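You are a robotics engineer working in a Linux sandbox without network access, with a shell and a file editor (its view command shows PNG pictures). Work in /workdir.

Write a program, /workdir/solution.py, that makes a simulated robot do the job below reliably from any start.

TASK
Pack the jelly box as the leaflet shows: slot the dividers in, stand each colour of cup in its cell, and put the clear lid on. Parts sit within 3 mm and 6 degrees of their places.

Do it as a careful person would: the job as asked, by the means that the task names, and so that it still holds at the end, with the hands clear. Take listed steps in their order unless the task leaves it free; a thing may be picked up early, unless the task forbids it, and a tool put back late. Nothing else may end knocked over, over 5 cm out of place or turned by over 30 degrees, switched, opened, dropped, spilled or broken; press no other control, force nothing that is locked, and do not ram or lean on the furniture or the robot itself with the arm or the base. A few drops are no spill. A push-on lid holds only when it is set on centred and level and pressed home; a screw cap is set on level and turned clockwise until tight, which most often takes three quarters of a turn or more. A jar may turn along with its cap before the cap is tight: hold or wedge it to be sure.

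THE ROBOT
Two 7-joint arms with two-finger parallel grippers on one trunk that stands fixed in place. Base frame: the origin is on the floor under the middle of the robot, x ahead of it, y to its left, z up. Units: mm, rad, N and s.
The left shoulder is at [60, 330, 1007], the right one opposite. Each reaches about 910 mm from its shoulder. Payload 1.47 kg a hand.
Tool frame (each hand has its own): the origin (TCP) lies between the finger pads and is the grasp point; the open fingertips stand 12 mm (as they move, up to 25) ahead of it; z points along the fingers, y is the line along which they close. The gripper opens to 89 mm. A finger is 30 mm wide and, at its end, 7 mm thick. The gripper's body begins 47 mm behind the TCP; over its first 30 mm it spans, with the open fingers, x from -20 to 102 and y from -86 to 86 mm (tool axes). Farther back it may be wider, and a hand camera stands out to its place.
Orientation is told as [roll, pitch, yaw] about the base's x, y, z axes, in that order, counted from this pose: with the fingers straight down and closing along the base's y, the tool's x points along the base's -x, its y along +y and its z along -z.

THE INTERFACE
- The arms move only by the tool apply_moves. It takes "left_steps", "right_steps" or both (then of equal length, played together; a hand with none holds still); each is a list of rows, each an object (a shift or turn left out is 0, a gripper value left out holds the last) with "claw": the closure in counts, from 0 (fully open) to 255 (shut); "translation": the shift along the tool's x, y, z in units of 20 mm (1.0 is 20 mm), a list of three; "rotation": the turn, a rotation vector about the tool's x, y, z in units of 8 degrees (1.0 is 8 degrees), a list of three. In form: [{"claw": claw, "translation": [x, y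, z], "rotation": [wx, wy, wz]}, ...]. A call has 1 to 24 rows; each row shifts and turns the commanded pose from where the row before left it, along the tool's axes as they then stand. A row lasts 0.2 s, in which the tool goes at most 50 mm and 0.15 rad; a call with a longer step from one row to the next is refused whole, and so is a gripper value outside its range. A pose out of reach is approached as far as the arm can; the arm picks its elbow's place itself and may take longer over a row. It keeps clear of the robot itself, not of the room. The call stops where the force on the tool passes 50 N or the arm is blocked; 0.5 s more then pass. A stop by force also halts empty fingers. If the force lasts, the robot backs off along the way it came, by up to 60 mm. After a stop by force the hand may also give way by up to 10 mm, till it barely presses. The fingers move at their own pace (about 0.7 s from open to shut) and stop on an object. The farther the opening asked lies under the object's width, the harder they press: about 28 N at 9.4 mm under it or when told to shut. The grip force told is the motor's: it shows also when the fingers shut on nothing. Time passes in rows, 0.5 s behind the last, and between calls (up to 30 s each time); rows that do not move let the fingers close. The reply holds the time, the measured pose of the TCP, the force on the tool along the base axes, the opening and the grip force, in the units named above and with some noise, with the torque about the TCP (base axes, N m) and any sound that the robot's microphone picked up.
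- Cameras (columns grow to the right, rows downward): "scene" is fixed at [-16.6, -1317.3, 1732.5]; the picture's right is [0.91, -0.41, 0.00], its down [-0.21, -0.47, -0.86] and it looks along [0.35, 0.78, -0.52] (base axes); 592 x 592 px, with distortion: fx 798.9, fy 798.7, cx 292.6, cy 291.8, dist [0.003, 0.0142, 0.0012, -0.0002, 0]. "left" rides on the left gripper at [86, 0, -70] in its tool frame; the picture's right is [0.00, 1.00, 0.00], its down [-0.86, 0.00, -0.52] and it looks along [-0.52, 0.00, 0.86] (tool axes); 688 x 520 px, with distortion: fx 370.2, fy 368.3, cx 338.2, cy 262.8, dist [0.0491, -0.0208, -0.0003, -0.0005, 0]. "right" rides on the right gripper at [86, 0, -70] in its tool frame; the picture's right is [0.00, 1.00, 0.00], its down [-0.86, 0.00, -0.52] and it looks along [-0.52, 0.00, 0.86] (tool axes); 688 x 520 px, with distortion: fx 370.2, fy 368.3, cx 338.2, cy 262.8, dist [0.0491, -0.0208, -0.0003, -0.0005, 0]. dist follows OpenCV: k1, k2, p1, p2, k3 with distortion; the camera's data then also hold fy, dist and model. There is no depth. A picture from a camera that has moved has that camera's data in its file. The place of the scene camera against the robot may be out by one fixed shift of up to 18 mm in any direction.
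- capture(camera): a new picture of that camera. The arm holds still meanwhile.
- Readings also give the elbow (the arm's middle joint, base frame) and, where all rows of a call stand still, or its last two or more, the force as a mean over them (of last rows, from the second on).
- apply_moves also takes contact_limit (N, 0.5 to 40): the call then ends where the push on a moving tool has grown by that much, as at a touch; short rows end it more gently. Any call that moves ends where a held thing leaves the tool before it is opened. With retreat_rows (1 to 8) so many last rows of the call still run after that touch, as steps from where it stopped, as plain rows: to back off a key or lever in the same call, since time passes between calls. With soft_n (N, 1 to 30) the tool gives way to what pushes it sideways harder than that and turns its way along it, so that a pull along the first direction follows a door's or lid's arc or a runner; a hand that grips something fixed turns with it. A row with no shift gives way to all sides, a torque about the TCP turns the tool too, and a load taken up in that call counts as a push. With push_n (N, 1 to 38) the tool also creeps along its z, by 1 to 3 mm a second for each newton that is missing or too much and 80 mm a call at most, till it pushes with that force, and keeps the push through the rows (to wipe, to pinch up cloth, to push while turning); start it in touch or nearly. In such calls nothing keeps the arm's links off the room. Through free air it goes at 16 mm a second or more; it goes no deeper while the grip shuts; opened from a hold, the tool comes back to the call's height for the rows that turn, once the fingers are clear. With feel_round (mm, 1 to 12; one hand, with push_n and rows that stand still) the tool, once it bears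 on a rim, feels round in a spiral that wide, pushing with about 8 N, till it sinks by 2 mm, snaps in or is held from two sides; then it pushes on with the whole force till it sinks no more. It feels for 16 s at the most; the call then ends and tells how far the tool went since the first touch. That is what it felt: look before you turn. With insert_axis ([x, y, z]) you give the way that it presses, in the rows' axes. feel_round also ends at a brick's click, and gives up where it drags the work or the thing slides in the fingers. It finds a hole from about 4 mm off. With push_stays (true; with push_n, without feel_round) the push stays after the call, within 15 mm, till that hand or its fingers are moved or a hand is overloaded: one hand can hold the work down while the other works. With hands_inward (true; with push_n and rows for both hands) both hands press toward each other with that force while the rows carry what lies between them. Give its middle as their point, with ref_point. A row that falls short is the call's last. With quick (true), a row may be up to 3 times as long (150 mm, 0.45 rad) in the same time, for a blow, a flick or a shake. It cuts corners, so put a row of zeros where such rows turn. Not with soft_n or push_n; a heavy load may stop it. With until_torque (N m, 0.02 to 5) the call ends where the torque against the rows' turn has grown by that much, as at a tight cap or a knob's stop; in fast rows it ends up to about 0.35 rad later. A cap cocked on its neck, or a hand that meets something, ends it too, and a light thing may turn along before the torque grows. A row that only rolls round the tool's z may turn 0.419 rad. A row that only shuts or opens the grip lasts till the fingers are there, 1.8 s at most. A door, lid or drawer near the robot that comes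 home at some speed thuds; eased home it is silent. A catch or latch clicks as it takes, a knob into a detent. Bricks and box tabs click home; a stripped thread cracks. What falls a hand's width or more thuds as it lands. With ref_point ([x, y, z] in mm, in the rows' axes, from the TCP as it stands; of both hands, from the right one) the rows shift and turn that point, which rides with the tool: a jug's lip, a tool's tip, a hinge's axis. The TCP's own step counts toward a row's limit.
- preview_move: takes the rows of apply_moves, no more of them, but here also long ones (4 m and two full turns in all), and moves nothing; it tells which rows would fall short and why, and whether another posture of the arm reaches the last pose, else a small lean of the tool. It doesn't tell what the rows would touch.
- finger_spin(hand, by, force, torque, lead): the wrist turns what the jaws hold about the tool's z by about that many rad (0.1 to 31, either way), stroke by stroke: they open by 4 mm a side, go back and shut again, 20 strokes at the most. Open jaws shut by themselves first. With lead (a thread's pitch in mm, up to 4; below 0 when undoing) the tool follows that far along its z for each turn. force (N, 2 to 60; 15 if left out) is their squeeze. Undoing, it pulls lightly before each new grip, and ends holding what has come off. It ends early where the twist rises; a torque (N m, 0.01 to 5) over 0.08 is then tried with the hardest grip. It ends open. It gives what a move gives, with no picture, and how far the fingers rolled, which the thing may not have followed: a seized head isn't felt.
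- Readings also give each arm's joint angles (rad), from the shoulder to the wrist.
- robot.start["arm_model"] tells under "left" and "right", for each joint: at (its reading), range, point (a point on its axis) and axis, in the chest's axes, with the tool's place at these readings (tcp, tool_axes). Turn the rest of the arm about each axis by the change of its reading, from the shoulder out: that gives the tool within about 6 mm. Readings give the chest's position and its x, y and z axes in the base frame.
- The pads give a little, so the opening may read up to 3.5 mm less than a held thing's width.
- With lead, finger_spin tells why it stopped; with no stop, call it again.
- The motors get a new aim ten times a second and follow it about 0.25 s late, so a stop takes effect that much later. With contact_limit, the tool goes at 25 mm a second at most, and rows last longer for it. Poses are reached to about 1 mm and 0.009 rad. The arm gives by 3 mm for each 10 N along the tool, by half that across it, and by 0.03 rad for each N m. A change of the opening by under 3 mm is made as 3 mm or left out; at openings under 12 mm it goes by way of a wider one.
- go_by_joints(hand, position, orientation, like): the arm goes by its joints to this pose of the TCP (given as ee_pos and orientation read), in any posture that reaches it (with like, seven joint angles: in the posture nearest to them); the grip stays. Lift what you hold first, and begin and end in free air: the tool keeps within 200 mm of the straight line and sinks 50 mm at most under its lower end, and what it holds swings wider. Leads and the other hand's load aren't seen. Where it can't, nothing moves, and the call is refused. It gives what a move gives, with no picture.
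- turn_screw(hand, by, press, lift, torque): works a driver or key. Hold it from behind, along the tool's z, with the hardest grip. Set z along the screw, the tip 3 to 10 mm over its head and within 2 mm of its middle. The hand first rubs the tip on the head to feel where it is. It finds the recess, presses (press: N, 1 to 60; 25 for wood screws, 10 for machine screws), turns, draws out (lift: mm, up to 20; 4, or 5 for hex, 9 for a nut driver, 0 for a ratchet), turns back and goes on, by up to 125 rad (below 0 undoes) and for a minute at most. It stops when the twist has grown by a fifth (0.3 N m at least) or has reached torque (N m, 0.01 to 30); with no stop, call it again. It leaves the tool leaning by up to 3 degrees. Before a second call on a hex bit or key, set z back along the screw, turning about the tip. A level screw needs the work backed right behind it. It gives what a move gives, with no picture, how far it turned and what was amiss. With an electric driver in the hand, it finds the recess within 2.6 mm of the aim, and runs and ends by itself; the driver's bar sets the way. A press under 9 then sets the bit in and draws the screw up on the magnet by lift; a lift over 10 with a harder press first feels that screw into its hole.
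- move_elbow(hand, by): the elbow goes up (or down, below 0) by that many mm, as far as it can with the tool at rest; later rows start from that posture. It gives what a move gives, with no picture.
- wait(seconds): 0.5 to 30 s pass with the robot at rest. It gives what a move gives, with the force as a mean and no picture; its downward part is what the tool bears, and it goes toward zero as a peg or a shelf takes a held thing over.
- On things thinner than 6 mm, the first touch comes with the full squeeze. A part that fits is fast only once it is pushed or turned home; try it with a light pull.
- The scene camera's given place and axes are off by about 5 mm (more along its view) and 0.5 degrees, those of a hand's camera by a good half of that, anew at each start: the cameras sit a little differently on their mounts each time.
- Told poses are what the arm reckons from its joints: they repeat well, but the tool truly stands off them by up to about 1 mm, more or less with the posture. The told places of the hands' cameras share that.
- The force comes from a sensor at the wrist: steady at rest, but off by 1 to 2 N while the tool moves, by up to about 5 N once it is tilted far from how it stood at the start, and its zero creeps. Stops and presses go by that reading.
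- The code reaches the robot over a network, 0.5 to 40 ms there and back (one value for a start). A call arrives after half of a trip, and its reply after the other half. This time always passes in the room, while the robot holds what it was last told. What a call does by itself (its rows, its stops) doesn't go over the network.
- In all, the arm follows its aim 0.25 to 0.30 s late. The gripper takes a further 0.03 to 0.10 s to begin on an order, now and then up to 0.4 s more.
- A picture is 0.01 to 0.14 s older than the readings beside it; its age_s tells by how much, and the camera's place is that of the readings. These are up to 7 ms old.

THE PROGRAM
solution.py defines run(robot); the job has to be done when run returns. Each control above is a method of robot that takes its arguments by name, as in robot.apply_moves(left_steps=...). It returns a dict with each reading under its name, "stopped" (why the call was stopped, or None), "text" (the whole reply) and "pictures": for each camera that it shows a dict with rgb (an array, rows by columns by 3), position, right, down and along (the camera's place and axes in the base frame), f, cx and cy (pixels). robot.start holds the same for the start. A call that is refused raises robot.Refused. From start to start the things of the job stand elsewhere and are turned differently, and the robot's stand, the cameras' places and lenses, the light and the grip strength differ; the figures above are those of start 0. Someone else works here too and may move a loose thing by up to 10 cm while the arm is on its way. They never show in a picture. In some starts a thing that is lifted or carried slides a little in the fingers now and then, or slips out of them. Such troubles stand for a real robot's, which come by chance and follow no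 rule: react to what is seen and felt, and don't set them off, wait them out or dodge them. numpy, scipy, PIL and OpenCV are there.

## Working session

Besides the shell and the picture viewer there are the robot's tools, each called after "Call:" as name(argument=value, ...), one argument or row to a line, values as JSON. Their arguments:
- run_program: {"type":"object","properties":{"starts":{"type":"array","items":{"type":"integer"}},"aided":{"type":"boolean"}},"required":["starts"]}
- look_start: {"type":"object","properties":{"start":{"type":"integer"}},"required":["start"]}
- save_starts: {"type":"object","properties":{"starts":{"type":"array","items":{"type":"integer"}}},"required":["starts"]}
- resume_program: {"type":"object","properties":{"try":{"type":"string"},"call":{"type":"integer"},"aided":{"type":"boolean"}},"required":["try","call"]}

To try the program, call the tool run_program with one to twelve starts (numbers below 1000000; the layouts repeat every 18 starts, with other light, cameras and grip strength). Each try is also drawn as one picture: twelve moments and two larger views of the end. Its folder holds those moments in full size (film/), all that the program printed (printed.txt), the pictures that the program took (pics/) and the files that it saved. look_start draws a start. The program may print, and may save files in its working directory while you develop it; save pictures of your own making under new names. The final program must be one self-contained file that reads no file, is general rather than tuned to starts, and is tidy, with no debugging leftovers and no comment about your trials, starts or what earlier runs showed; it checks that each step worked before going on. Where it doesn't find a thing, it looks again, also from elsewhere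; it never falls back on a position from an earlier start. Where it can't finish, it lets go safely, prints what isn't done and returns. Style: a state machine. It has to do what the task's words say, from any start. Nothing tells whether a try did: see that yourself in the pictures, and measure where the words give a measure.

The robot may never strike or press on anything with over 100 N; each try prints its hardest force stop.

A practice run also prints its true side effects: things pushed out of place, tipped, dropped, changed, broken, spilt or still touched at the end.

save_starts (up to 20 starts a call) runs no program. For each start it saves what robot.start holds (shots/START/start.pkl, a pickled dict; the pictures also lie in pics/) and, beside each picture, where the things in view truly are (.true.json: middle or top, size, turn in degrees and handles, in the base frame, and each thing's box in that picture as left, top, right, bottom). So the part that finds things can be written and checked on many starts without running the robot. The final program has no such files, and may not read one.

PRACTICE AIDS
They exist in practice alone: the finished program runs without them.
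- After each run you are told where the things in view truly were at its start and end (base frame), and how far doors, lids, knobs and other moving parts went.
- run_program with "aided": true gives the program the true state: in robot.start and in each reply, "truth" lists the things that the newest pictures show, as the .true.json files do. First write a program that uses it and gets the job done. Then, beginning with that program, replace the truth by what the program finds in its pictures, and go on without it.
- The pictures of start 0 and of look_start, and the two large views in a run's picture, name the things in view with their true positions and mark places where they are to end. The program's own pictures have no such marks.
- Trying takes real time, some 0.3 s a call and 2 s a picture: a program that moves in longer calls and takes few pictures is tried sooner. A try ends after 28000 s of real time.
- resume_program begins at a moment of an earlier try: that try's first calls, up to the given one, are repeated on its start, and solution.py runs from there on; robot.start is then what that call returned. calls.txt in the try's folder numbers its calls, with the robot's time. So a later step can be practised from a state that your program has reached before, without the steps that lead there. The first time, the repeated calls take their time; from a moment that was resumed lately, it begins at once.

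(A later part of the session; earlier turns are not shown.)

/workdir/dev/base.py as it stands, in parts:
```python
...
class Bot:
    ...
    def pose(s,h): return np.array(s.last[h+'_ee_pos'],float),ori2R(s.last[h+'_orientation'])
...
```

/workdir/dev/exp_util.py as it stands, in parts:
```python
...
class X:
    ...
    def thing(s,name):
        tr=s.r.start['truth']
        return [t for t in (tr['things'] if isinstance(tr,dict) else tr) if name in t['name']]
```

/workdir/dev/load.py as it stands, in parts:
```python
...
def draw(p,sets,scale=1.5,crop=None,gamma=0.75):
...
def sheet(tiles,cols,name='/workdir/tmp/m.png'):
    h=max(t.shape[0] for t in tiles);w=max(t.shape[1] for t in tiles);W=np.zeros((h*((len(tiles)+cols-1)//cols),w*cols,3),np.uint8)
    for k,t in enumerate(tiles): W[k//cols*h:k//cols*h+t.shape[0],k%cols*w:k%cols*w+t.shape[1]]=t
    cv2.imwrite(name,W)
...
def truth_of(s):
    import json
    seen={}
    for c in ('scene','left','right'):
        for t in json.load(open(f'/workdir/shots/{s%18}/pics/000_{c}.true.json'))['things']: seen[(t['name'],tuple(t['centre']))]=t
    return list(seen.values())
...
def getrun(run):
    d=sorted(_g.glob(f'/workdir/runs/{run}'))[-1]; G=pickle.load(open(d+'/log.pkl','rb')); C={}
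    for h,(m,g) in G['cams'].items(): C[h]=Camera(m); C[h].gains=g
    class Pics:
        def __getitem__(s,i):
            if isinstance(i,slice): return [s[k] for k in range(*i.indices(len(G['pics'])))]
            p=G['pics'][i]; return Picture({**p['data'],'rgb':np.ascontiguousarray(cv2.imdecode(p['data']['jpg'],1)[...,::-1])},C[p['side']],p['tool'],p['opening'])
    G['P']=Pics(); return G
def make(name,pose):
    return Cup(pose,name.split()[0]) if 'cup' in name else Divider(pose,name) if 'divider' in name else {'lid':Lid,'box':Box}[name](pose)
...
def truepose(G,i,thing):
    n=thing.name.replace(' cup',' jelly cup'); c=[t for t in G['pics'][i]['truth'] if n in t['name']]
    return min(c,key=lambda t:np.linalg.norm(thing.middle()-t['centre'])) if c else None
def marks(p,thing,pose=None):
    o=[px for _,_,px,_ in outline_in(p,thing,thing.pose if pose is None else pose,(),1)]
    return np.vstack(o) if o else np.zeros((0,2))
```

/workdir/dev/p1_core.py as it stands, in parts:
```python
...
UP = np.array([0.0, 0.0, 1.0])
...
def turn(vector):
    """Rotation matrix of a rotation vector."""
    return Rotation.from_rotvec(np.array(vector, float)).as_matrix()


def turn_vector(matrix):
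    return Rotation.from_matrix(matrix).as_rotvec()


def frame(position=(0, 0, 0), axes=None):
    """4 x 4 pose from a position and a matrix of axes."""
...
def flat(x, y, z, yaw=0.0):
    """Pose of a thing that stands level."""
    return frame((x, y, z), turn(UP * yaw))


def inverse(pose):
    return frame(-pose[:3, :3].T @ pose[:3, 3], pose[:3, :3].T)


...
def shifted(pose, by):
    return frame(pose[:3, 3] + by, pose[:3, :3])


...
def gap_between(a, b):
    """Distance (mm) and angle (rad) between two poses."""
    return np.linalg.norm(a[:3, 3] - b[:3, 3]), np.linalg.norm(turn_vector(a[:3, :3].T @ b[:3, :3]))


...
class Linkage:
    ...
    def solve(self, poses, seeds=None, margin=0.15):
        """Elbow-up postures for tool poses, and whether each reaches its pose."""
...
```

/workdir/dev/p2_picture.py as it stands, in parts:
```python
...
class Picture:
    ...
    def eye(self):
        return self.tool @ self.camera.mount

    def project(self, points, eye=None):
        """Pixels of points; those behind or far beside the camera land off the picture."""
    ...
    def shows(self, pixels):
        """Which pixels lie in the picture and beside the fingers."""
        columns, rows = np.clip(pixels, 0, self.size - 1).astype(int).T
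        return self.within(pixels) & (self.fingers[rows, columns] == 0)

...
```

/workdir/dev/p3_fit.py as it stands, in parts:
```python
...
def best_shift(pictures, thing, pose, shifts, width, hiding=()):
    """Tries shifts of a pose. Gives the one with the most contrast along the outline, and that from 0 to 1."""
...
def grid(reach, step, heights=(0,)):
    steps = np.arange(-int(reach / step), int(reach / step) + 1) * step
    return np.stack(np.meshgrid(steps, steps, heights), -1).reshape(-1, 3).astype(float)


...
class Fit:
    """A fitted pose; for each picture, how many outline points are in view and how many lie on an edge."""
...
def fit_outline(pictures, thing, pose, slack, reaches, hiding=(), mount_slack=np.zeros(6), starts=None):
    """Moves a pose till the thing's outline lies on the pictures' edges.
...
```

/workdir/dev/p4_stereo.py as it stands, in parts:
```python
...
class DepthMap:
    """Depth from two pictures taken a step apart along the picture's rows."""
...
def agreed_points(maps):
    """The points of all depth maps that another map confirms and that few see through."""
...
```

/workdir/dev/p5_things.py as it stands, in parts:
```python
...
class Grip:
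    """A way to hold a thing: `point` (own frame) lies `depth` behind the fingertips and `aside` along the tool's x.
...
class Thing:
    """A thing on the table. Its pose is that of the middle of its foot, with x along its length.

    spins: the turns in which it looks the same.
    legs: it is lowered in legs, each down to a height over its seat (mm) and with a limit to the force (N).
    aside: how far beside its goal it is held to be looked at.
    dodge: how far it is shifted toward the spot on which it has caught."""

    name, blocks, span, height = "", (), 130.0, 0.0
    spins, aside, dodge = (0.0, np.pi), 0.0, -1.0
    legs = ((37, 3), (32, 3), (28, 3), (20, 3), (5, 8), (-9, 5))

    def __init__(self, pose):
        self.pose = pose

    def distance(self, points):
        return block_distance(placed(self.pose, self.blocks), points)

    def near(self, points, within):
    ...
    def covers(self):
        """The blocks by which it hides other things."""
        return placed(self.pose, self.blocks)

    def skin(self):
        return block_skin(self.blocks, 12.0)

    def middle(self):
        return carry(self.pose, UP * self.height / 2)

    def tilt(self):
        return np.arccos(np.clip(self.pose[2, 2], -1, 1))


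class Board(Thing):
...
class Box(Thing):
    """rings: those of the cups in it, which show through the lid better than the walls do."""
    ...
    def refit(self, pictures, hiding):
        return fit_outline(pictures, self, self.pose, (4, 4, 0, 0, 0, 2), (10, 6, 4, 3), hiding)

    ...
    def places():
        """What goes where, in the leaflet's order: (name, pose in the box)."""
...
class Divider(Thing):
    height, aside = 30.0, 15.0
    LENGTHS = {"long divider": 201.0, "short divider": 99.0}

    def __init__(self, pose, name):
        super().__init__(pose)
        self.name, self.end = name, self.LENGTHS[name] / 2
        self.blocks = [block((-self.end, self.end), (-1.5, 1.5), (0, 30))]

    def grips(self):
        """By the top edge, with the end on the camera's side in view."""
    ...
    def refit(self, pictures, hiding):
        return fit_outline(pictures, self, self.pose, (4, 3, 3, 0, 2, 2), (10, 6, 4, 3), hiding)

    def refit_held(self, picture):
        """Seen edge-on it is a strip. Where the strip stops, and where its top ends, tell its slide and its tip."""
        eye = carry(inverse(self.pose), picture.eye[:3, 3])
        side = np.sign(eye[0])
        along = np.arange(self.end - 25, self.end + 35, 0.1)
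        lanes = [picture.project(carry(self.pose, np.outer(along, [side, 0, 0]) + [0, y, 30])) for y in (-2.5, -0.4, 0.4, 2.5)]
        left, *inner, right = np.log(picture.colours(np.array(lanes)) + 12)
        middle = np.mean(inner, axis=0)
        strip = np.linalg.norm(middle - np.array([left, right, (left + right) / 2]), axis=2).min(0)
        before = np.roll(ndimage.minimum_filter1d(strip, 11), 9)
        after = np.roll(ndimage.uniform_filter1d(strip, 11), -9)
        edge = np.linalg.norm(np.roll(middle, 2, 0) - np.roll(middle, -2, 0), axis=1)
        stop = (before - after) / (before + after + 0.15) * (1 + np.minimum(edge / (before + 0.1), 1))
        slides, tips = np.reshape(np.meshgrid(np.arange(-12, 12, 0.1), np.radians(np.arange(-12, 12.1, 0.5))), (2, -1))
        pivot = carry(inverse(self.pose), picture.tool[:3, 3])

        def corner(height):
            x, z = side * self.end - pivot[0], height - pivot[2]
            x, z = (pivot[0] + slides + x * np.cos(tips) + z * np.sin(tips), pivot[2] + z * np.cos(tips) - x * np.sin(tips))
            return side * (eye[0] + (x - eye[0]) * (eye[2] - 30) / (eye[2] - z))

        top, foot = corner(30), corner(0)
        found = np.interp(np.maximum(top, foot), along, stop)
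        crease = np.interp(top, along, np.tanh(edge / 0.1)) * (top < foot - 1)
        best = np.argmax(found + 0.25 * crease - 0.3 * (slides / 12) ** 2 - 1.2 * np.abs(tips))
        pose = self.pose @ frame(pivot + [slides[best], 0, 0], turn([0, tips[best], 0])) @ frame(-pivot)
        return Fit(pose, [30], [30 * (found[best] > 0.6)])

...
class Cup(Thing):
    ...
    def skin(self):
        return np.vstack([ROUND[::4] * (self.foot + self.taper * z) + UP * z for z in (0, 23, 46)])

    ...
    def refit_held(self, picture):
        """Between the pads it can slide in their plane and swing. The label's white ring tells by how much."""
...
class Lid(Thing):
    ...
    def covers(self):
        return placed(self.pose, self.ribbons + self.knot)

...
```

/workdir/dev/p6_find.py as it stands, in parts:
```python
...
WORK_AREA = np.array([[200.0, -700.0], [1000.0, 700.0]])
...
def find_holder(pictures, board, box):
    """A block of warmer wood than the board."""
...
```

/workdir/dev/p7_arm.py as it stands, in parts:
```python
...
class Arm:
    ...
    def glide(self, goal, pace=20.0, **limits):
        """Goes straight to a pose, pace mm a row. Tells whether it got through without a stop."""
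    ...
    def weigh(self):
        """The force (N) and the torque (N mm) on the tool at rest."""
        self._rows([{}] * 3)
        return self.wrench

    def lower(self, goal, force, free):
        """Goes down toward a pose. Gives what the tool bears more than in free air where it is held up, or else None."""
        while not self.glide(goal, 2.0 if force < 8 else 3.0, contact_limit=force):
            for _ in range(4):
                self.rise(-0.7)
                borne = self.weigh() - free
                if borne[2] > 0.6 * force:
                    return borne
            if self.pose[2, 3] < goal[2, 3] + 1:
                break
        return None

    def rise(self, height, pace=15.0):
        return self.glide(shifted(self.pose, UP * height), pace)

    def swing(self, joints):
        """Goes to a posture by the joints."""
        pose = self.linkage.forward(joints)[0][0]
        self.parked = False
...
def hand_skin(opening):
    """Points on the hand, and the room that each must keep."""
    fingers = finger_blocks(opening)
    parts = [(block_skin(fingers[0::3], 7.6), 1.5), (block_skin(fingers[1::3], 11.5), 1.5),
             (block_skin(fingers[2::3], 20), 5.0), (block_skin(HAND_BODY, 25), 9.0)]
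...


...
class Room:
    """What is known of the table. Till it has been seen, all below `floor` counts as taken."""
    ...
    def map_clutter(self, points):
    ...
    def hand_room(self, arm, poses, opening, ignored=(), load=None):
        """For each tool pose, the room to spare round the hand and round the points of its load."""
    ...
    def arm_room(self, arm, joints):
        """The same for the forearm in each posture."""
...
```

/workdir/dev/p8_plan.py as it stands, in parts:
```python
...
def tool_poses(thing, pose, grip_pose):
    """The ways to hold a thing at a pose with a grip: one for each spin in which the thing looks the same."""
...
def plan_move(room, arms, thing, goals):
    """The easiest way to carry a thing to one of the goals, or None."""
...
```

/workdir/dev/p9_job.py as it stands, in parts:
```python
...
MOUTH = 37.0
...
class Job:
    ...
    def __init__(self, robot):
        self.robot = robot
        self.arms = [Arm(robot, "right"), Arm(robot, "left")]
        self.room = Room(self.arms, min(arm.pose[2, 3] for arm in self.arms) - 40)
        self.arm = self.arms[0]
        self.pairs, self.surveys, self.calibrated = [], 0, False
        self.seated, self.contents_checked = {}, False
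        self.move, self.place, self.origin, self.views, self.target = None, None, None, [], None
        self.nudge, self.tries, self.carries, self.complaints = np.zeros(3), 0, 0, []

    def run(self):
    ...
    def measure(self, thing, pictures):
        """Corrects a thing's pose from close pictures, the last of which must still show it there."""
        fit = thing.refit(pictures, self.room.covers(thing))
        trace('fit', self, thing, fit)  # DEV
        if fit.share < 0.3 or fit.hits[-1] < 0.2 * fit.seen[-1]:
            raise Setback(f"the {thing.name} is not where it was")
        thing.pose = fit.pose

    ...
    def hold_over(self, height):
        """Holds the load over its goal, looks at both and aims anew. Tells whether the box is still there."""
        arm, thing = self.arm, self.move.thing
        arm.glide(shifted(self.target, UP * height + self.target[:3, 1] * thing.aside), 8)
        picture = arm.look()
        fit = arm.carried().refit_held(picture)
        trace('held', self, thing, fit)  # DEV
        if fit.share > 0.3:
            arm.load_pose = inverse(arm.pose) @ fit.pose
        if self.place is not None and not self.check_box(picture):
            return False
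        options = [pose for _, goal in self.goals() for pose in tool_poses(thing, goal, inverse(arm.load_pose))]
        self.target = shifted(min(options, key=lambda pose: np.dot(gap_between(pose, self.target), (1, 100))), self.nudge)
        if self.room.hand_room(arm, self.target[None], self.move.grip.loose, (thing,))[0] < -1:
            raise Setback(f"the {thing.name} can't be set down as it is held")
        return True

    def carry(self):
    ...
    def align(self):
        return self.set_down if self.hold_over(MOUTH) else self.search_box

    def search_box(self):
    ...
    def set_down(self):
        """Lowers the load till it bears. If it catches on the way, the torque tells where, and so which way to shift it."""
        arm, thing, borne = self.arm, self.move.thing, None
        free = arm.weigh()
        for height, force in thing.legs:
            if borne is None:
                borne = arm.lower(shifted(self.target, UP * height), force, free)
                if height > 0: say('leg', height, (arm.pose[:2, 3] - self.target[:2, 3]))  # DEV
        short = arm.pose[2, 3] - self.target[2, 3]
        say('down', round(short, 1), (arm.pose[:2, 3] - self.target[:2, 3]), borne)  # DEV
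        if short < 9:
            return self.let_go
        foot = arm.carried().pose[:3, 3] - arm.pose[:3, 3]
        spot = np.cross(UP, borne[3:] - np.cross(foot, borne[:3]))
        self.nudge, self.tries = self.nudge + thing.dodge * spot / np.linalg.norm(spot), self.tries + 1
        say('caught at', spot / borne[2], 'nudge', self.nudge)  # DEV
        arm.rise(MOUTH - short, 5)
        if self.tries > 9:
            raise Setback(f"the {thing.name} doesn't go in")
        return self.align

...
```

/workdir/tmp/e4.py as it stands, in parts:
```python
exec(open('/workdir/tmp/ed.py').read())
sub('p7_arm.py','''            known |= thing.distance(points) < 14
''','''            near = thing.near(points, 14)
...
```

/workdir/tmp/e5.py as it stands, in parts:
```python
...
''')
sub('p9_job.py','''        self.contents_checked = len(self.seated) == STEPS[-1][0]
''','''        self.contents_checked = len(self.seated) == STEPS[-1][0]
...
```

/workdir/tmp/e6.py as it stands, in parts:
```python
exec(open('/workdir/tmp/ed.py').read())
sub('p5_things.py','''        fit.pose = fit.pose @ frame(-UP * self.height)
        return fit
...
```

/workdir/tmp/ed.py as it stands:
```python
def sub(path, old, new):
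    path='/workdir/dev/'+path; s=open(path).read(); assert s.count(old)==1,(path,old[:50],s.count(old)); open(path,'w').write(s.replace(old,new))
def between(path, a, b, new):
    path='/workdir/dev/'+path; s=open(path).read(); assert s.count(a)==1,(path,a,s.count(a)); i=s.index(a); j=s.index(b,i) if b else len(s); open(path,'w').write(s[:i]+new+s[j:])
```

View /workdir/tmp/m.png

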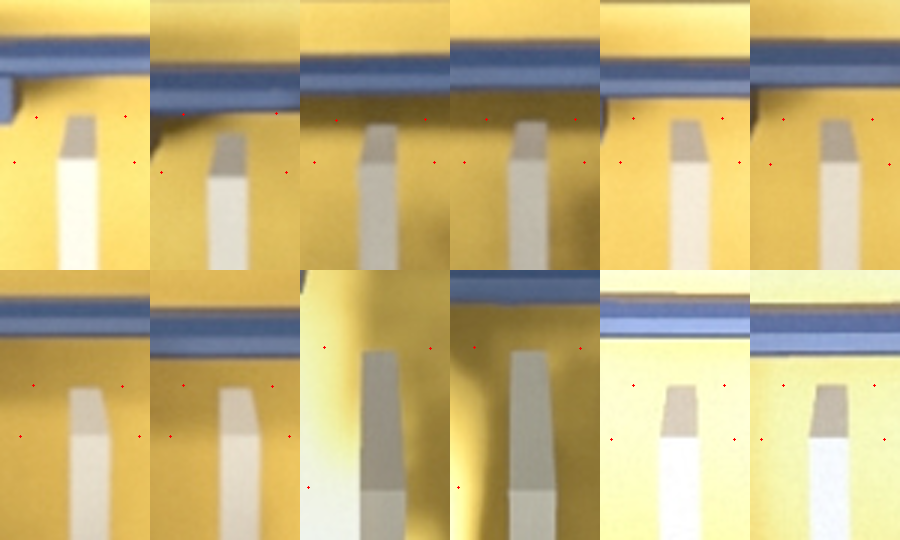

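```bash
cd /workdir && cat > tmp/e7.py <<'E'
exec(open('/workdir/tmp/ed.py').read())
sub('p5_things.py','''        found = np.interp(np.maximum(top, foot), along, stop)
''','''        last = np.maximum(top, foot)
        inward = np.where(top < foot, (top + foot) / 2, top - 1.5)
        mottle = np.linalg.norm([np.interp(last - 0.5, along, band) - np.interp(inward, along, band) for band in middle.T], axis=0)
        found = np.interp(last, along, stop) - 0.6 * np.tanh(mottle / 0.4)
''')
sub('p5_things.py','found[best] > 0.6','found[best] > 0.5')
sub('p5_things.py','''        return Fit(pose, [30], [30 * (found[best] > 0.5)])''','''        self.found = found[best], mottle[best]  # DEV
        return Fit(pose, [30], [30 * (found[best] > 0.5)])''')
E
python3 tmp/e7.py; cat > tmp/v2.py <<'E'
exec(open('/workdir/dev/load.py').read())
import glob
for run in sorted(glob.glob('/workdir/runs/01*')):
  G=getrun(run.split('/')[-1]); row=[]
  for e in [e for e in G['events'] if e['kind']=='held' and 'div' in e['name']]:
    p=G['P'][e['n']-1]; d=make(e['name'],e['before']); f=d.refit_held(p); o=inverse(e['after'])@f.pose
    row.append(f"{d.found[0]:.1f}"+(f"[{o[0,3]:.1f} {np.degrees(turn_vector(o[:3,:3])[1]):.1f}]" if abs(o[0,3])>0.25 or abs(o[0,2])>0.005 else ''))
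  print(run[-10:],' '.join(row))
E
python3 tmp/v2.py
```

```text
010_start0 0.5 1.1[-0.0 0.5] 1.4[-0.2 2.5] 1.3[-0.2 2.5] 1.3[-0.1 2.0] 1.2[-0.1 2.0] 1.3 1.3
010_start2 0.6 0.9 1.2 1.2[-0.1 0.5] 1.2[-0.1 0.5] 1.0 1.2 1.3
11_start12 0.8 0.8 0.9 1.3[-0.2 3.0] 1.2 1.1 1.2 1.1
11_start14 1.0 1.2 0.7 1.0 1.1 1.7
011_start3 1.3 1.2 1.3 1.3 1.0 1.0 1.4 1.3
011_start5 0.9 0.8 1.3 1.2 1.2 1.1 1.4 1.5
011_start7 0.6[-0.2 1.0] 1.0[-0.3 4.0] 1.2[-0.5 0.5] 1.3[-0.3 0.5] 1.1 1.1 1.2 1.2
011_start9 1.0 0.9 1.1 1.0 1.2 1.1 1.2 1.3[-0.5 4.0]
```

```bash
cd /workdir && cat > tmp/e7.py <<'E'
exec(open('/workdir/tmp/ed.py').read())
sub('p5_things.py','''        last = np.maximum(top, foot)
        inward = np.where(top < foot, (top + foot) / 2, top - 1.5)
        mottle = np.linalg.norm([np.interp(last - 0.5, along, band) - np.interp(inward, along, band) for band in middle.T], axis=0)
        found = np.interp(last, along, stop) - 0.6 * np.tanh(mottle / 0.4)
''','''        found = np.interp(np.maximum(top, foot), along, stop)
''')
sub('p5_things.py','''        self.found = found[best], mottle[best]  # DEV
''','''        self.found = found[best], along, strip, before, after, edge, stop, middle  # DEV
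''')
E
python3 tmp/e7.py; cat > tmp/v3.py <<'E'
exec(open('/workdir/dev/load.py').read())
G=getrun('011_start7')
e=[e for e in G['events'] if e['kind']=='held' and 'div' in e['name']][1]
p=G['P'][e['n']-1]; d=make(e['name'],e['before']); f=d.refit_held(p)
_,al,*r,mid=d.found
for i in range(220,330,3): print(f"{al[i]:.1f}",*[f"{x[i]:.2f}" for x in r],np.exp(mid[i]).round())
E
python3 tmp/v3.py
```

```text
97.5 0.84 0.85 0.87 0.00 -0.01 [235. 223. 200.]
97.8 0.86 0.84 0.88 0.01 -0.02 [235. 224. 200.]
98.1 0.86 0.84 0.90 0.01 -0.03 [236. 225. 201.]
98.4 0.86 0.84 0.92 0.01 -0.04 [236. 225. 201.]
98.7 0.88 0.84 0.93 0.01 -0.05 [236. 225. 201.]
99.0 0.91 0.85 0.94 0.01 -0.05 [237. 226. 202.]
99.3 0.92 0.86 0.90 0.01 -0.03 [237. 226. 203.]
99.6 0.94 0.86 0.83 0.01 0.02 [238. 227. 203.]
99.9 0.95 0.86 0.74 0.00 0.07 [238. 227. 203.]
100.2 0.94 0.89 0.67 0.06 0.14 [237. 226. 203.]
100.5 0.87 0.91 0.63 0.31 0.22 [224. 212. 189.]
100.8 0.69 0.91 0.61 0.50 0.26 [185. 173. 150.]
101.1 0.64 0.75 0.60 0.19 0.13 [162. 148. 126.]
101.4 0.63 0.64 0.58 0.02 0.05 [160. 144. 122.]
101.7 0.61 0.63 0.56 0.02 0.05 [160. 145. 120.]
102.0 0.59 0.62 0.50 0.02 0.10 [161. 145. 118.]
102.3 0.58 0.60 0.43 0.03 0.15 [165. 146. 118.]
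102.6 0.56 0.58 0.35 0.04 0.23 [166. 147. 115.]
102.9 0.56 0.57 0.27 0.11 0.36 [166. 147. 111.]
103.2 0.42 0.56 0.20 0.32 0.58 [169. 144.  95.]
103.5 0.28 0.49 0.12 0.40 0.80 [166. 134.  71.]
103.8 0.31 0.30 0.06 0.20 0.70 [158. 124.  55.]
104.1 0.21 0.28 0.03 0.35 1.04 [143. 114.  59.]
104.4 0.10 0.26 0.02 0.65 1.09 [109.  93.  75.]
104.7 0.04 0.15 0.02 0.45 0.80 [ 80.  84. 103.]
105.0 0.01 0.04 0.02 0.24 0.26 [ 88. 101. 132.]
105.3 0.03 0.02 0.01 0.08 0.05 [ 88. 103. 137.]
105.6 0.03 0.01 0.01 0.37 -0.06 [ 78.  93. 125.]
105.9 0.01 0.01 0.01 0.34 -0.10 [ 62.  77. 108.]
106.2 0.01 0.00 0.02 0.06 -0.11 [ 57.  71. 102.]
106.5 0.01 0.00 0.02 0.30 -0.17 [62. 72. 98.]
106.8 0.02 0.00 0.02 0.46 -0.20 [84. 81. 90.]
107.1 0.02 0.00 0.02 0.63 -0.22 [115.  97.  77.]
107.4 0.02 0.01 0.03 0.52 -0.24 [169. 136.  77.]
107.7 0.02 0.01 0.03 0.16 -0.22 [197. 158.  71.]
108.0 0.03 0.01 0.02 0.04 -0.12 [202. 160.  68.]
108.3 0.03 0.01 0.02 0.05 -0.07 [204. 162.  66.]
```

```bash
cd /workdir && cat > tmp/s1.py <<'E'
import glob,re,collections,numpy as np
S=collections.defaultdict(list)
for f in sorted(glob.glob('/workdir/runs/01*/log.txt')):
    for l in open(f):
        w=l.split()
        if len(w)>2 and w[1]=='==': st=w[2]
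        m=re.match(r'\d+ fit (.*?) (p\d+) \[(.*?)\] \[(.*?)\]',l)
        if m:
            h,s=[np.array(m[k].split(),float) for k in (3,4)]
            S[(m[1].split()[-1],st)].append(((h/np.maximum(s,20)).min(),f[14:-8]+m[2],m[3],m[4]))
for k,v in sorted(S.items()):
    v.sort(); print(k,len(v),'med %.2f'%np.median([a[0] for a in v]),[(round(a[0],2),)+a[1:] for a in v[:4] if a[0]<0.6])
E
python3 tmp/s1.py | sed 's/np.float64//g' | cut -c1-330
```

```text
('box', 'align') 99 med 0.83 [((0.33), '010_start0p180', '26', '79'), ((0.5), '010_start0p184', '40', '80'), ((0.55), '010_start2p183', '71', '130'), ((0.58), '011_start7p105', '111', '191')]
('box', 'carry') 99 med 0.87 []
('box', 'check_contents') 16 med 0.73 [((0.11), '011_start5p214', '84', '756'), ((0.13), '011_start5p214', '125', '992'), ((0.49), '011_start5p240', '420', '850'), ((0.52), '011_start5p240', '524', '1003')]
('box', 'verify') 186 med 0.83 [((0.53), '011_start5p161', '55', '104'), ((0.56), '011_start9p72', '88', '158'), ((0.56), '010_start2p132', '77', '137'), ((0.56), '011_start3p133', '49', '87')]
('cup', 'check_contents') 49 med 0.78 [((0.19), '011_start5p240', '59  9', '144  47'), ((0.38), '011_start3p135', '55 56', '144  65'), ((0.51), '011_start5p163', '74 46', '144  48'), ((0.54), '010_start0p175', '78 48', '144  48')]
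('cup', 'grasp') 71 med 0.91 [((0.43), '011_start7p110', ' 33  41 122', ' 76  80 144'), ((0.45), '010_start0p162', '144 144  65', '144 144 144'), ((0.49), '010_start2p176', ' 58  39 120', ' 76  80 144'), ((0.49), '011_start9p117', ' 49  39 145', ' 76  80 224')]
('cup', 'inspect') 71 med 0.95 [((0.33), '010_start2p141', '86 48', '144 144'), ((0.45), '011_start5p144', '41 36', '80 80'), ((0.47), '011_start5p123', ' 67 144', '144 144'), ((0.49), '010_start2p175', '65 39', '80 80')]
('cup', 'verify') 62 med 0.93 [((0.42), '011_start3p72', ' 60 136', '144 144'), ((0.48), '011_start3p79', ' 69 135', '144 144'), ((0.52), '010_start2p111', '133  75', '144 144'), ((0.56), '010_start2p118', '144  80', '144 144')]
('divider', 'grasp') 32 med 0.90 []
('divider', 'inspect') 32 med 0.90 []
('divider', 'verify') 31 med 0.88 [((0.23), '011_start7p44', '26 86', '112  92')]
('lid', 'grasp') 6 med 0.70 [((0.56), '011_start5p166', '157  83 134', '196 148 177')]
('lid', 'inspect') 6 med 0.70 [((0.52), '011_start5p165', '155  77', '196 147')]
('lid', 'verify') 5 med 0.74 []
```

```bash
cd /workdir && cat > tmp/e8.py <<'E'
exec(open('/workdir/tmp/ed.py').read())
sub('p5_things.py','''        self.found = found[best], along, strip, before, after, edge, stop, middle  # DEV
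''','''        self.found = found[best],  # DEV
''')
sub('p5_things.py','''        stop = (before - after) / (before + after + 0.15) * (1 + np.minimum(edge / (before + 0.1), 1))
''','''        mottle = np.linalg.norm(np.roll(middle, 5, 0) - np.roll(middle, 18, 0), axis=1)
        stop = (before - after) / (before + after + 0.15) * (1 + np.minimum(edge / (before + 0.1), 1)) - np.minimum(mottle, 0.6)
''')
sub('p5_things.py','''        return fit_outline(pictures, self, self.pose, (4, 3, 3, 0, 2, 2), (10, 6, 4, 3), hiding)
''','''        """If it doesn't fit where it was, it may have caught on something and stand higher or tipped."""
        fits = [fit_outline(pictures, self, self.pose, (4, 3, 3, 0, 2, 2), (10, 6, 4, 3), hiding)]
        if np.any(fits[0].hits < 0.6 * fits[0].seen):
            tipped = [self.pose @ frame(axes=turn([0, tip, 0])) for tip in np.linspace(-16, 16, 17) / self.end]
            found = [best_shift(pictures, self, pose, grid(0, 1, np.arange(0, 33, 1.5)), 2.5, hiding) for pose in tipped]
            fits.append(fit_outline(pictures, self, max(found, key=lambda pair: pair[1])[0], (4, 3, 2, 0, 1, 2), (6, 4, 3), hiding))
        return max(fits, key=lambda fit: fit.share)
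''')
sub('p5_things.py','''    height, aside = 30.0, 15.0
''','''    height, aside, shortfall = 30.0, 15.0, 6.0
    legs = tuple((height, 3) for height in (37, 32, 28, 24, 20, 16)) + ((5, 8), (-9, 5))
''')
sub('p5_things.py','''    spins, aside, dodge = (0.0, np.pi), 0.0, -1.0
''','''    spins, aside, dodge, shortfall = (0.0, np.pi), 0.0, -1.0, 9.0
''')
sub('p5_things.py','''    dodge: how far it is shifted toward the spot on which it has caught."""''','''    shortfall: held up by more than this over its seat, it has caught on something.
    dodge: how far it is then shifted toward the spot on which it has caught."""''')
between('p7_arm.py','    def lower(','    def rise(','''    def lower(self, goal, force, free):
        """Goes down toward a pose. Gives what the tool bears more than in free air where it is held up, or else None.

        A long thing that catches at its far end swings in the fingers under little force, so the torque counts too."""
        def burden():
            return max(self.wrench[2] - free[2], np.hypot(*(self.wrench - free)[3:5]) / 130) / force

        while not self.glide(goal, 2.0 if force < 8 else 3.0, contact_limit=force) or burden() > 0.6:
            for _ in range(4):
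                self.rise(-0.7)
                self.weigh()
                if burden() > 0.6:
                    return self.wrench - free
            if self.pose[2, 3] < goal[2, 3] + 1:
                break
        return None

''')
sub('p9_job.py','''        if fit.share < 0.3 or fit.hits[-1] < 0.2 * fit.seen[-1]:''','''        if fit.share < 0.3 or np.any(fit.hits < 0.27 * fit.seen):''')
sub('p9_job.py','''        """Corrects a thing's pose from close pictures, the last of which must still show it there."""''','''        """Corrects a thing's pose from close pictures, all of which must show it there."""''')
sub('p9_job.py','''        arm.glide(shifted(self.target, UP * height + self.target[:3, 1] * thing.aside), 8)
''','''        across, self.hand_side = self.target[:3, 1], -self.hand_side
        arm.glide(shifted(self.target, UP * height + thing.aside * (self.hand_side * across + np.cross(across, UP) / 2)), 8)
''')
sub('p9_job.py','''        return self.set_down if self.hold_over(MOUTH) else self.search_box
''','''        """Looks from just over the goal till the aim stays the same."""
        for _ in range(4):
            aim = self.target
            if not self.hold_over(MOUTH):
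                return self.search_box
            if np.hypot(*(self.target - aim)[:2, 3]) < 1.2 and gap_between(self.target, aim)[1] < 0.02:
                break
        return self.set_down
''')
sub('p9_job.py','''        self.nudge, self.tries, self.carries, self.complaints = np.zeros(3), 0, 0, []
''','''        self.nudge, self.hand_side, self.tries, self.carries, self.complaints = np.zeros(3), 1, 0, 0, []
''')
sub('p9_job.py','''        if short < 9:
''','''        if short < thing.shortfall:
''')
E
python3 tmp/e8.py; python3 tmp/v2.py; cat > tmp/v4.py <<'E'
exec(open('/workdir/dev/load.py').read())
G=getrun('011_start7')
e=[e for e in G['events'] if e['kind']=='fit' and 'long' in e['name']][-1]
d=make(e['name'],e['before']); f=d.refit(G['P'][e['n']-2:e['n']],Box(e['box']).covers()); print(f.hits,f.seen); d.pose=f.pose; print(d.middle(),np.degrees(d.tilt()),truepose(G,e['n']-1,d))
w=[e for e in G['events'] if e['kind']=='world'][-1]
cup=[make(*t) for t in w['things'] if 'purple' in t[0]]; print([(c.middle(),c.pose[:3,2].round(2)) for c in cup])
c=[c for c in cup if c.tilt()>1][0]
ids=[i for i in range(w['n']-24,w['n']) if G['P'][i].shows(G['P'][i].project(c.middle()[None]))[0]]
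ids.sort(key=lambda i:np.linalg.norm(G['P'][i].eye[:3,3]-c.middle()))
T=[draw(G['P'][i],[(marks(G['P'][i],c),(0,255,255))],1) for i in ids[:1]]
H=w['heights']; im=cv2.applyColorMap(np.clip((H-755)*2,0,255).astype(np.uint8),cv2.COLORMAP_TURBO); i,j=((c.middle()[:2]-WORK_AREA[0])/4).astype(int); im[i,j]=255
T.append(cv2.resize(im[i-50:i+50,j-50:j+50][::-1,::-1],None,fx=5,fy=5,interpolation=cv2.INTER_NEAREST)); sheet(T,2)
print([ (t['name'],t['centre'],t['size'],t['yaw']) for t in truth_of(7) if 'cup' not in t['name'] and 'div' not in t['name']])
E
python3 tmp/v4.py
```

```text
010_start0 0.4[-2.4 0.0] 1.1 1.2 1.1 1.0 1.0 0.9 0.9
010_start2 0.7 0.9 1.2 0.6 1.1 1.0 1.2 1.3
11_start12 0.8 0.9 0.9 1.1 1.2 1.1 1.2 1.1
11_start14 1.0 1.2 0.8 1.0 1.2 1.7
011_start3 1.3 1.2 1.3 1.3 1.0 1.0 1.4 1.3
011_start5 0.9 0.8 1.3 1.3 1.2 1.2 1.4 1.5
011_start7 0.6 0.7[-1.5 2.0] 1.2 1.4[-0.2 0.5] 1.2 1.1 1.2 1.2
011_start9 1.0 1.0 1.2 1.1 1.2[0.1 -0.5] 1.2 1.3 1.1
[95 84] [112  90]
[625.5 -40.3 797.4] 6.417922049911113 {'name': 'long divider', 'centre': [626.0, -39.0, 800.0], 'size': [201.0, 3.0, 30.0], 'yaw': -90.0, 'tilt': 6, 'foot_top_z': [774.0, 826.0]}
[(array([ 603.5, -114.9,  795.6]), array([-0.,  0.,  1.])), (array([791. , 149. , 775.7]), array([1. , 0. , 0.1]))]
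[('blue gift box base', [625.0, -40.0, 784.0], [222.0, 120.0, 30.0], -90.0), ('clear lid', [678.0, -295.0, 808.0], [216.0, 114.0, 78.0], -90.0), ('brown work board', [605.0, -40.0, 764.0], [750.0, 290.0, 9.0], -90.0)]
```

View /workdir/tmp/m.png

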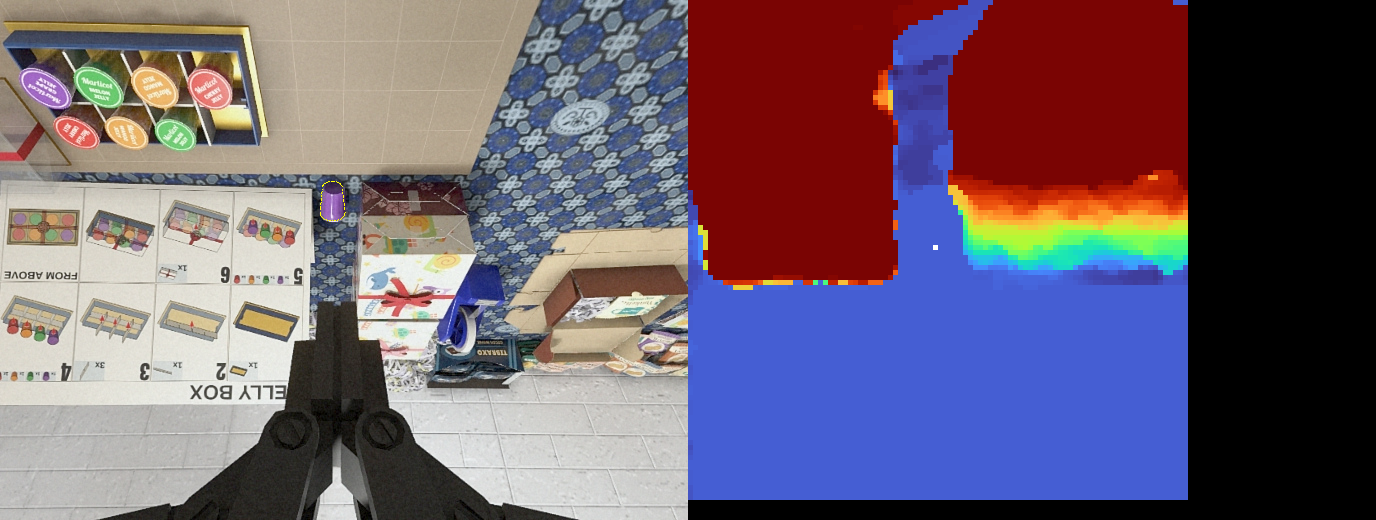

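```bash
cd /workdir && cat >> dev/load.py <<'E'
class FakeRobot:
    def __init__(s,G):
        s.start=dict(G['start']); s.start['pictures']={h:[p['data'] for p in G['pics'] if p['side']==h][0] for h in('left','right')}
def room_of(G,k=-1):
    """The room as it was known at the k-th world event."""
    w=[e for e in G['events'] if e['kind']=='world'][k]; R=FakeRobot(G); arms=[Arm(R,'right'),Arm(R,'left')]
    for a in arms: a.camera.mount,a.camera.gains=G['cams'][a.side]; a.joints=a.linkage.solve(a.parking)[0][0]; a.pose=a.parking
    room=Room(arms,w['box'][2,3]-9); room.box=Box(w['box']); room.board=Board(w['board']); room.things=[make(*t) for t in w['things']]
    P=G['P'][w['n']-24:w['n']] if k not in(0,) and w['n']>40 else G['P'][0:24]
    room.holder=find_holder(P,room.board,room.box)
    room.map_clutter(agreed_points([DepthMap(a,b) for a,b in zip(P[::2],P[1::2])]))
    return room,arms,P
E
cat > tmp/c1.py <<'E'
exec(open('/workdir/dev/load.py').read())
G=getrun('011_start7'); room,arms,P=room_of(G,0); 
cup=[c for c in room.things if 'purple' in c.name and c.tilt()>1][0]
pickle.dump(1,open('/dev/null','wb'))
for lean,z in((120,14),(135,14),(148,12),(135,8),(148,6),(155,4)):
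  for wide in(47,40,37):
    row=[]
    for depth,aside in((10,0),(7,0),(7,7),(7,-7),(4,0)):
      best=(-99,)
      for sign in(1,-1):
        g=Grip(0,UP*z,0,sign*lean,depth,aside,31,wide,26,wide); ps=tool_poses(cup,cup.pose,g.pose); ps=ps[ps[:,2,2]<-0.3]
        if not len(ps): continue
        sp=room.hand_room(arms[1],ps,wide); j,ok=arms[1].linkage.solve(ps); sp=np.minimum(sp,room.arm_room(arms[1],j))
        for s,o in zip(sp,ok): best=max(best,(round(s-50*(not o),1),sign))
      row.append(best)
    print(lean,z,wide,' '.join(f"{b[0]}/{b[-1]}" for b in row))
E
python3 tmp/c1.py
```

```text
120 14 47 -9.0/1 -9.0/1 -7.0/1 -8.6/-1 -9.0/1
120 14 40 -9.0/1 -9.0/1 -7.0/1 -8.6/-1 -9.0/1
120 14 37 -9.0/1 -9.0/1 -7.0/1 -8.6/-1 -9.0/1
135 14 47 -5.0/1 -5.0/1 -6.8/1 -5.0/1 -5.0/1
135 14 40 -5.0/1 -5.0/1 -7.4/1 -5.0/1 -5.0/1
135 14 37 -5.0/1 -5.0/1 -7.6/1 -5.0/1 -5.0/1
148 12 47 -51.2/1 -49.9/1 -50.7/-1 -43.8/1 -48.6/1
148 12 40 -51.2/1 -49.9/1 -50.7/-1 -43.8/1 -48.6/1
148 12 37 -51.2/1 -49.9/1 -50.7/-1 -43.8/1 -48.6/1
135 8 47 -5.0/1 -3.1/1 -7.5/1 -5.0/1 -1.5/1
135 8 40 -5.0/1 -3.7/1 -8.0/1 -5.0/1 -1.5/1
135 8 37 -5.0/1 -4.0/1 -8.2/1 -5.0/1 -1.6/1
148 6 47 -51.8/1 -50.4/1 -51.3/-1 -44.2/1 -48.9/1
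148 6 40 -51.8/1 -50.4/1 -51.3/-1 -44.2/1 -48.9/1
148 6 37 -51.8/1 -50.4/1 -51.3/-1 -44.2/1 -48.9/1
155 4 47 -60.0/1 -58.6/1 -56.9/1 -60.4/1 -57.9/1
155 4 40 -60.0/1 -58.6/1 -56.9/1 -60.4/1 -57.9/1
155 4 37 -60.0/1 -58.6/1 -56.9/1 -60.4/1 -57.9/1
```

```bash
cd /workdir && cat > tmp/c1.py <<'E'
exec(open('/workdir/dev/load.py').read())
G=getrun('011_start7'); room,arms,P=room_of(G,0); 
cup=[c for c in room.things if 'purple' in c.name and c.tilt()>1][0]
for lean,z,depth in((120,14,7),(135,14,10),(135,14,7),(135,8,7),(135,8,4),(142,8,7)):
  for skew in(0,15,30):
    row=[]
    for spin in(0,15,30):
      best=-99
      for sign in(1,-1):
       for s1 in(1,-1):
        for s2 in(1,-1):
         for aside in(0,7,-7):
          g=Grip(0,UP*z,0,sign*lean,depth,aside,31,42,26,42); c=frame(UP*z)
          ps=np.array([cup.pose@c@frame(axes=turn([np.radians(skew*s1),0,0]))@inverse(c)@flat(0,0,0,np.radians(k+s2*spin))@g.pose for k in(0,180)]); ps=ps[ps[:,2,2]<-0.3]
          if not len(ps): continue
          sp=room.hand_room(arms[1],ps,42); j,ok=arms[1].linkage.solve(ps); sp=np.minimum(sp,room.arm_room(arms[1],j))
          best=max(best,(sp-50*~ok).max())
      row.append(round(best,1))
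    print(lean,z,depth,'skew',skew,*row)
E
python3 tmp/c1.py
```

```text
120 14 7 skew 0 -7.0 -5.2 -8.6
120 14 7 skew 15 -5.0 -5.0 -9.0
120 14 7 skew 30 -8.6 -7.2 -9.6
135 14 10 skew 0 -5.0 -5.1 -10.6
135 14 10 skew 15 -3.6 -4.4 -10.1
135 14 10 skew 30 -8.3 -6.8 -9.6
135 14 7 skew 0 -5.0 -5.0 -9.0
135 14 7 skew 15 -1.8 -2.6 -8.4
135 14 7 skew 30 -6.6 -4.6 -7.9
135 8 7 skew 0 -3.6 -5.0 -9.6
135 8 7 skew 15 -1.5 -3.2 -9.1
135 8 7 skew 30 -6.0 -5.1 -8.6
135 8 4 skew 0 -1.5 -4.4 -8.0
135 8 4 skew 15 -1.5 -1.5 -7.4
135 8 4 skew 30 -3.8 -3.3 -6.9
142 8 7 skew 0 -18.0 -4.1 -12.8
142 8 7 skew 15 -1.5 -7.4 -11.1
142 8 7 skew 30 -5.7 -6.6 -9.8
```

```bash
cd /workdir && cat > tmp/c2.py <<'E'
exec(open('/workdir/dev/load.py').read())
G=getrun('011_start7'); room,arms,P=room_of(G,0); 
cup=[c for c in room.things if 'purple' in c.name and c.tilt()>1][0]
pts=agreed_points([DepthMap(a,b) for a,b in zip(P[::2],P[1::2])]); m=cup.middle(); T=[]
g=Grip(0,UP*8,0,135,7,0,31,42,26,42); ps=tool_poses(cup,cup.pose,g.pose); ps=ps[ps[:,2,2]<-0.3]; hp=carry(ps[0],hand_skin(42)[0])
for lo,hi in((772,790),(790,815),(815,850),(850,900)):
    im=np.full((400,400,3),255,np.uint8); H=room.clutter.heights
    px=lambda q:np.c_[200-(q[:,1]-m[1])*2,200-(q[:,0]-m[0])*2].astype(int)
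    xs,ys=np.meshgrid(m[0]+(200-np.arange(400))/2,m[1]+(200-np.arange(400))/2,indexing='ij')
    im[H[np.round((xs-200)/4).astype(int),np.round((ys+700)/4).astype(int)]-4>lo+8]=(200,220,255)
    for q,c,r in((pts,(0,0,0),0),(carry(cup.pose,cup.skin()),(255,0,255),1),(hp,(0,150,0),1)):
        for u in px(q[(q[:,2]>(lo if q is not hp or lo>772 else 0))&(q[:,2]<hi)]):
            if abs(u).max()<1000: cv2.circle(im,tuple(map(int,u)),r,c,-1)
    T.append(im)
sheet(T,4)
E
python3 tmp/c2.py
```

```text
(no output)
```

View /workdir/tmp/m.png

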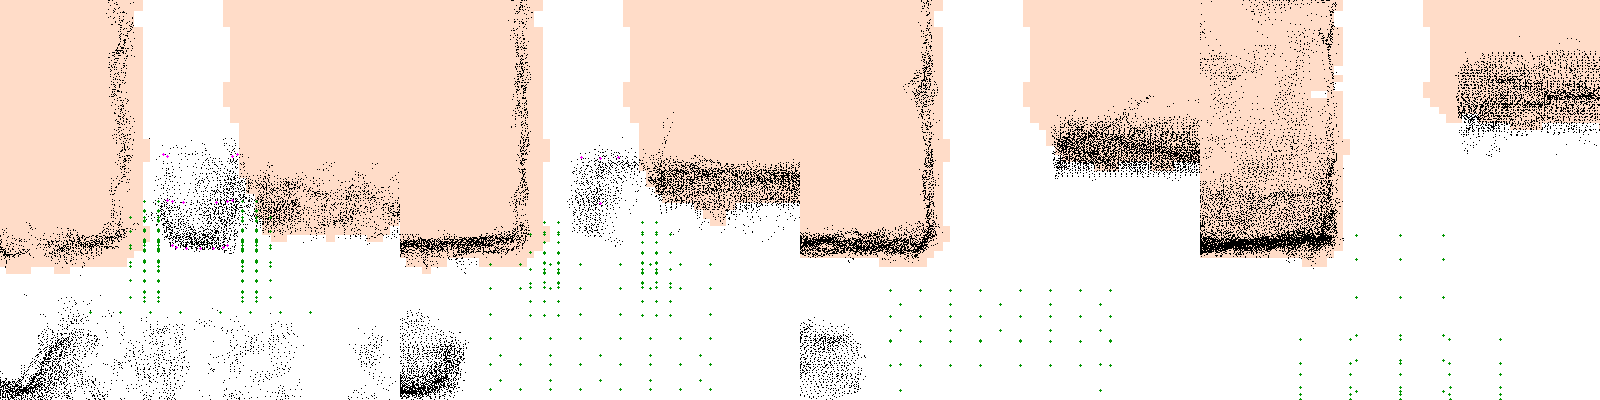

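```bash
cd /workdir && cat > tmp/d1.py <<'E'
exec(open('/workdir/dev/load.py').read())
import types
rng=np.random.default_rng(0)
for s in range(18):
    st=pickle.load(open(f'/workdir/shots/{s}/start.pkl','rb')); R=types.SimpleNamespace(start=st); arms=[Arm(R,'right'),Arm(R,'left')]
    T=truth_of(s); g=lambda n:[t for t in T if n in t['name']]
    P=lambda t,dz:flat(*t['centre'][:2],t['centre'][2]-dz,np.radians(t['yaw']))
    room=Room(arms,760); room.box=Box(P(g('box base')[0],15)); room.board=Board(P(g('work board')[0],4.5))
    ds=[Divider(P(t,15),'long divider' if 'long' in t['name'] else 'short divider') for t in g('divider')]; lid=Lid(P(g('lid')[0],39))
    room.things=ds+[lid]
    def ok(thing,goal): return ''.join(a.side[0] if plan_move(room,[a],thing,[(0,goal)]) else '-' for a in arms)
    pl=room.box.places(); L=[d for d in ds if 'long' in d.name][0]; S=[d for d in ds if 'short' in d.name]
    def row():
        b=room.box.pose; return ' '.join([ok(L,b@pl[0][1])]+[ok(S[0],b@pl[k][1]) for k in(1,2,3)]+[ok(lid,b@pl[12][1])])
    out=row(); b0=room.box.pose.copy(); mv=[]
    for a in range(0,360,60):
        room.box.pose=shifted(b0,[80*np.cos(np.radians(a)),80*np.sin(np.radians(a)),0]); r=row().split()
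        mv.append(''.join(c if x=='--' else '' for c,x in zip('LsssD',r)) or '.')
    print(s,'box',g('box base')[0]['centre'][:2],g('box base')[0]['yaw'],'hold',L.pose[:2,3],'lid',lid.pose[:2,3],'board',g('work board')[0]['centre'][:2],g('work board')[0]['yaw'],out,'|',*mv)
E
python3 tmp/d1.py; grep -n "box" runs/011_start12/log.txt | sed -n 1,3p | cut -c1-200; grep -n "cal\|table\|SETB" runs/011_start12/log.txt | head -12| cut -c1-160; grep -n -B3 "SETB" runs/010_start0/log.txt | cut -c1-200 | head -20
```

```text
0 box [628.0, 16.0] -90.0 hold [ 501. -238.] lid [ 680. -239.] board [608.0, 17.0] -90.0 rl rl rl rl rl | . . . . . .
1 box [509.0, 1.0] -167.0 hold [ 443. -233.] lid [ 622. -233.] board [549.0, 22.0] -90.0 rl rl rl rl rl | . . . . . .
2 box [608.0, 123.0] 3.0 hold [499. -95.] lid [678. -95.] board [605.0, 160.0] -90.0 rl rl rl rl rl | . . . . . .
3 box [439.0, 53.0] -36.0 hold [ 399. -195.] lid [ 578. -195.] board [505.0, 60.0] -90.0 rl rl rl rl rl | . . . . . .
4 box [676.0, 61.0] -168.0 hold [ 543. -183.] lid [ 722. -181.] board [645.0, 73.0] -89.0 rl rl -l rl rl | . . . . . .
5 box [675.0, 10.0] -90.0 hold [ 549. -245.] lid [ 728. -245.] board [655.0, 10.0] -90.0 rl rl rl rl r- | . . . . . .
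6 box [612.0, 120.0] 92.0 hold [ 449. -145.] lid [ 628. -145.] board [555.0, 110.0] -90.0 rl rl rl rl rl | . . . . . .
7 box [625.0, -40.0] -90.0 hold [ 499. -295.] lid [ 678. -295.] board [605.0, -40.0] -90.0 rl rl rl rl r- | . . . . . .
8 box [575.0, 60.0] -90.0 hold [ 449. -195.] lid [ 628. -195.] board [555.0, 60.0] -90.0 rl rl rl rl rl | . . . . . .
9 box [646.0, 23.0] -96.0 hold [ 499. -245.] lid [ 707. -230.] board [605.0, 10.0] -90.0 rl rl rl rl r- | . . . . . .
10 box [509.0, 122.0] -9.0 hold [ 399. -145.] lid [ 578. -145.] board [505.0, 110.0] -90.0 rl rl rl rl rl | . . . . . .
11 box [522.0, 18.0] -91.0 hold [ 392. -234.] lid [ 571. -237.] board [502.0, 19.0] -91.0 rl rl rl rl rl | . . . . . .
12 box [706.0, -11.0] -89.0 hold [ 549. -295.] lid [ 728. -295.] board [655.0, -40.0] -90.0 rl rl rl rl r- | L . . . . .
13 box [575.0, 10.0] -90.0 hold [ 449. -245.] lid [ 646. -272.] board [555.0, 10.0] -90.0 rl rl rl rl rl | . . . . . .
14 box [682.0, 110.0] 16.0 hold [ 599. -145.] lid [ 778. -145.] board [705.0, 110.0] -90.0 rl rl rl -l r- | D D . . . .
15 box [629.0, 69.0] -90.0 hold [ 503. -186.] lid [ 682. -186.] board [609.0, 69.0] -90.0 rl rl rl rl rl | . . . . . .
16 box [625.0, -40.0] -90.0 hold [ 499. -295.] lid [ 678. -295.] board [605.0, -40.0] -90.0 rl rl rl rl r- | . . . . . .
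9:150 SETBACK the pictures of the box don't agree
36:348 fit box p77 [237] [241] moved [ 0.7  0.3 -0. ] [ 0.   0.  -0.1] err[-0.2 -0.2  0.1] tilt 0/0 yaw-0.5
39:350 fit box p78 [207] [220] moved [ 0.4  0.1 -0. ] [ 0.   0.  -0.1] err[-0.3  0.2  0.1] tilt 0/0 yaw-0.6
2:73 == find_table p24 cpu1
3:73 table 765.50 [704.9 -10.5 765.5] 0.54
4:73 == calibrate_cameras p24 cpu8
5:112 cal [705.8 -11.  769.1] [0.9 1.  1.  0.9 0.9 1.  1. ] [ 0.7 -0.7 -0.3]
7:123 cal [705.8 -11.  769.2] [0.9 0.9 1.  0.9 0.9 1.  1. ] [ 0.  -0.  -0.1]
8:150 cal [729.  -28.7 769.2] [0.3 0.3 0.4 0.  0.  0.3 0.3] [-0.4 -0.4  4.4]
9:150 SETBACK the pictures of the box don't agree
12:230 == find_table p60 cpu15
13:230 table 767.50 [633.3 -37.4 767.5] 0.65
14:230 == calibrate_cameras p60 cpu20
15:260 cal [632.  -37.1 767.3] [1.  1.  1.  1.  0.9 1.  1. ] [-0.2 -0.4  1.4]
17:272 cal [632.  -37.2 769.1] [1.  1.  1.  1.  0.9 1.  1. ] [ 0.6  0.6 -1.5]
96-343 grip short divider right cost 0 10 [ 0.3 -0.   0.6] 2.30 24.90 
97-345 DIP short divider 3.50 0.10
98-345 DIP short divider 0.00 22.70
99:345 SETBACK the short divider has slipped out of the fingers
--
178-586 == grasp p107 cpu53
179-588 fit orange cup p107 [144 144 132] [144 144 144] moved [-0.  -0.2  0.2] [0. 0. 0.] err[ 0.6 -0.2 -0.3] tilt 0/0
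180-594 grip orange cup right cost 0 13 [-0.7 -0.8 -0.7] 28.70 0.00 
181:597 SETBACK the fingers missed the orange cupTraceback (most recent call last):
  File "/workdir/tmp/d1.py", line 8, in <module>
    room=Room(arms,760); room.box=Box(P(g('box base')[0],15)); room.board=Board(P(g('work board')[0],4.5))
                                                                                  ~~~~~~~~~~~~~~~^^^
IndexError: list index out of range
```

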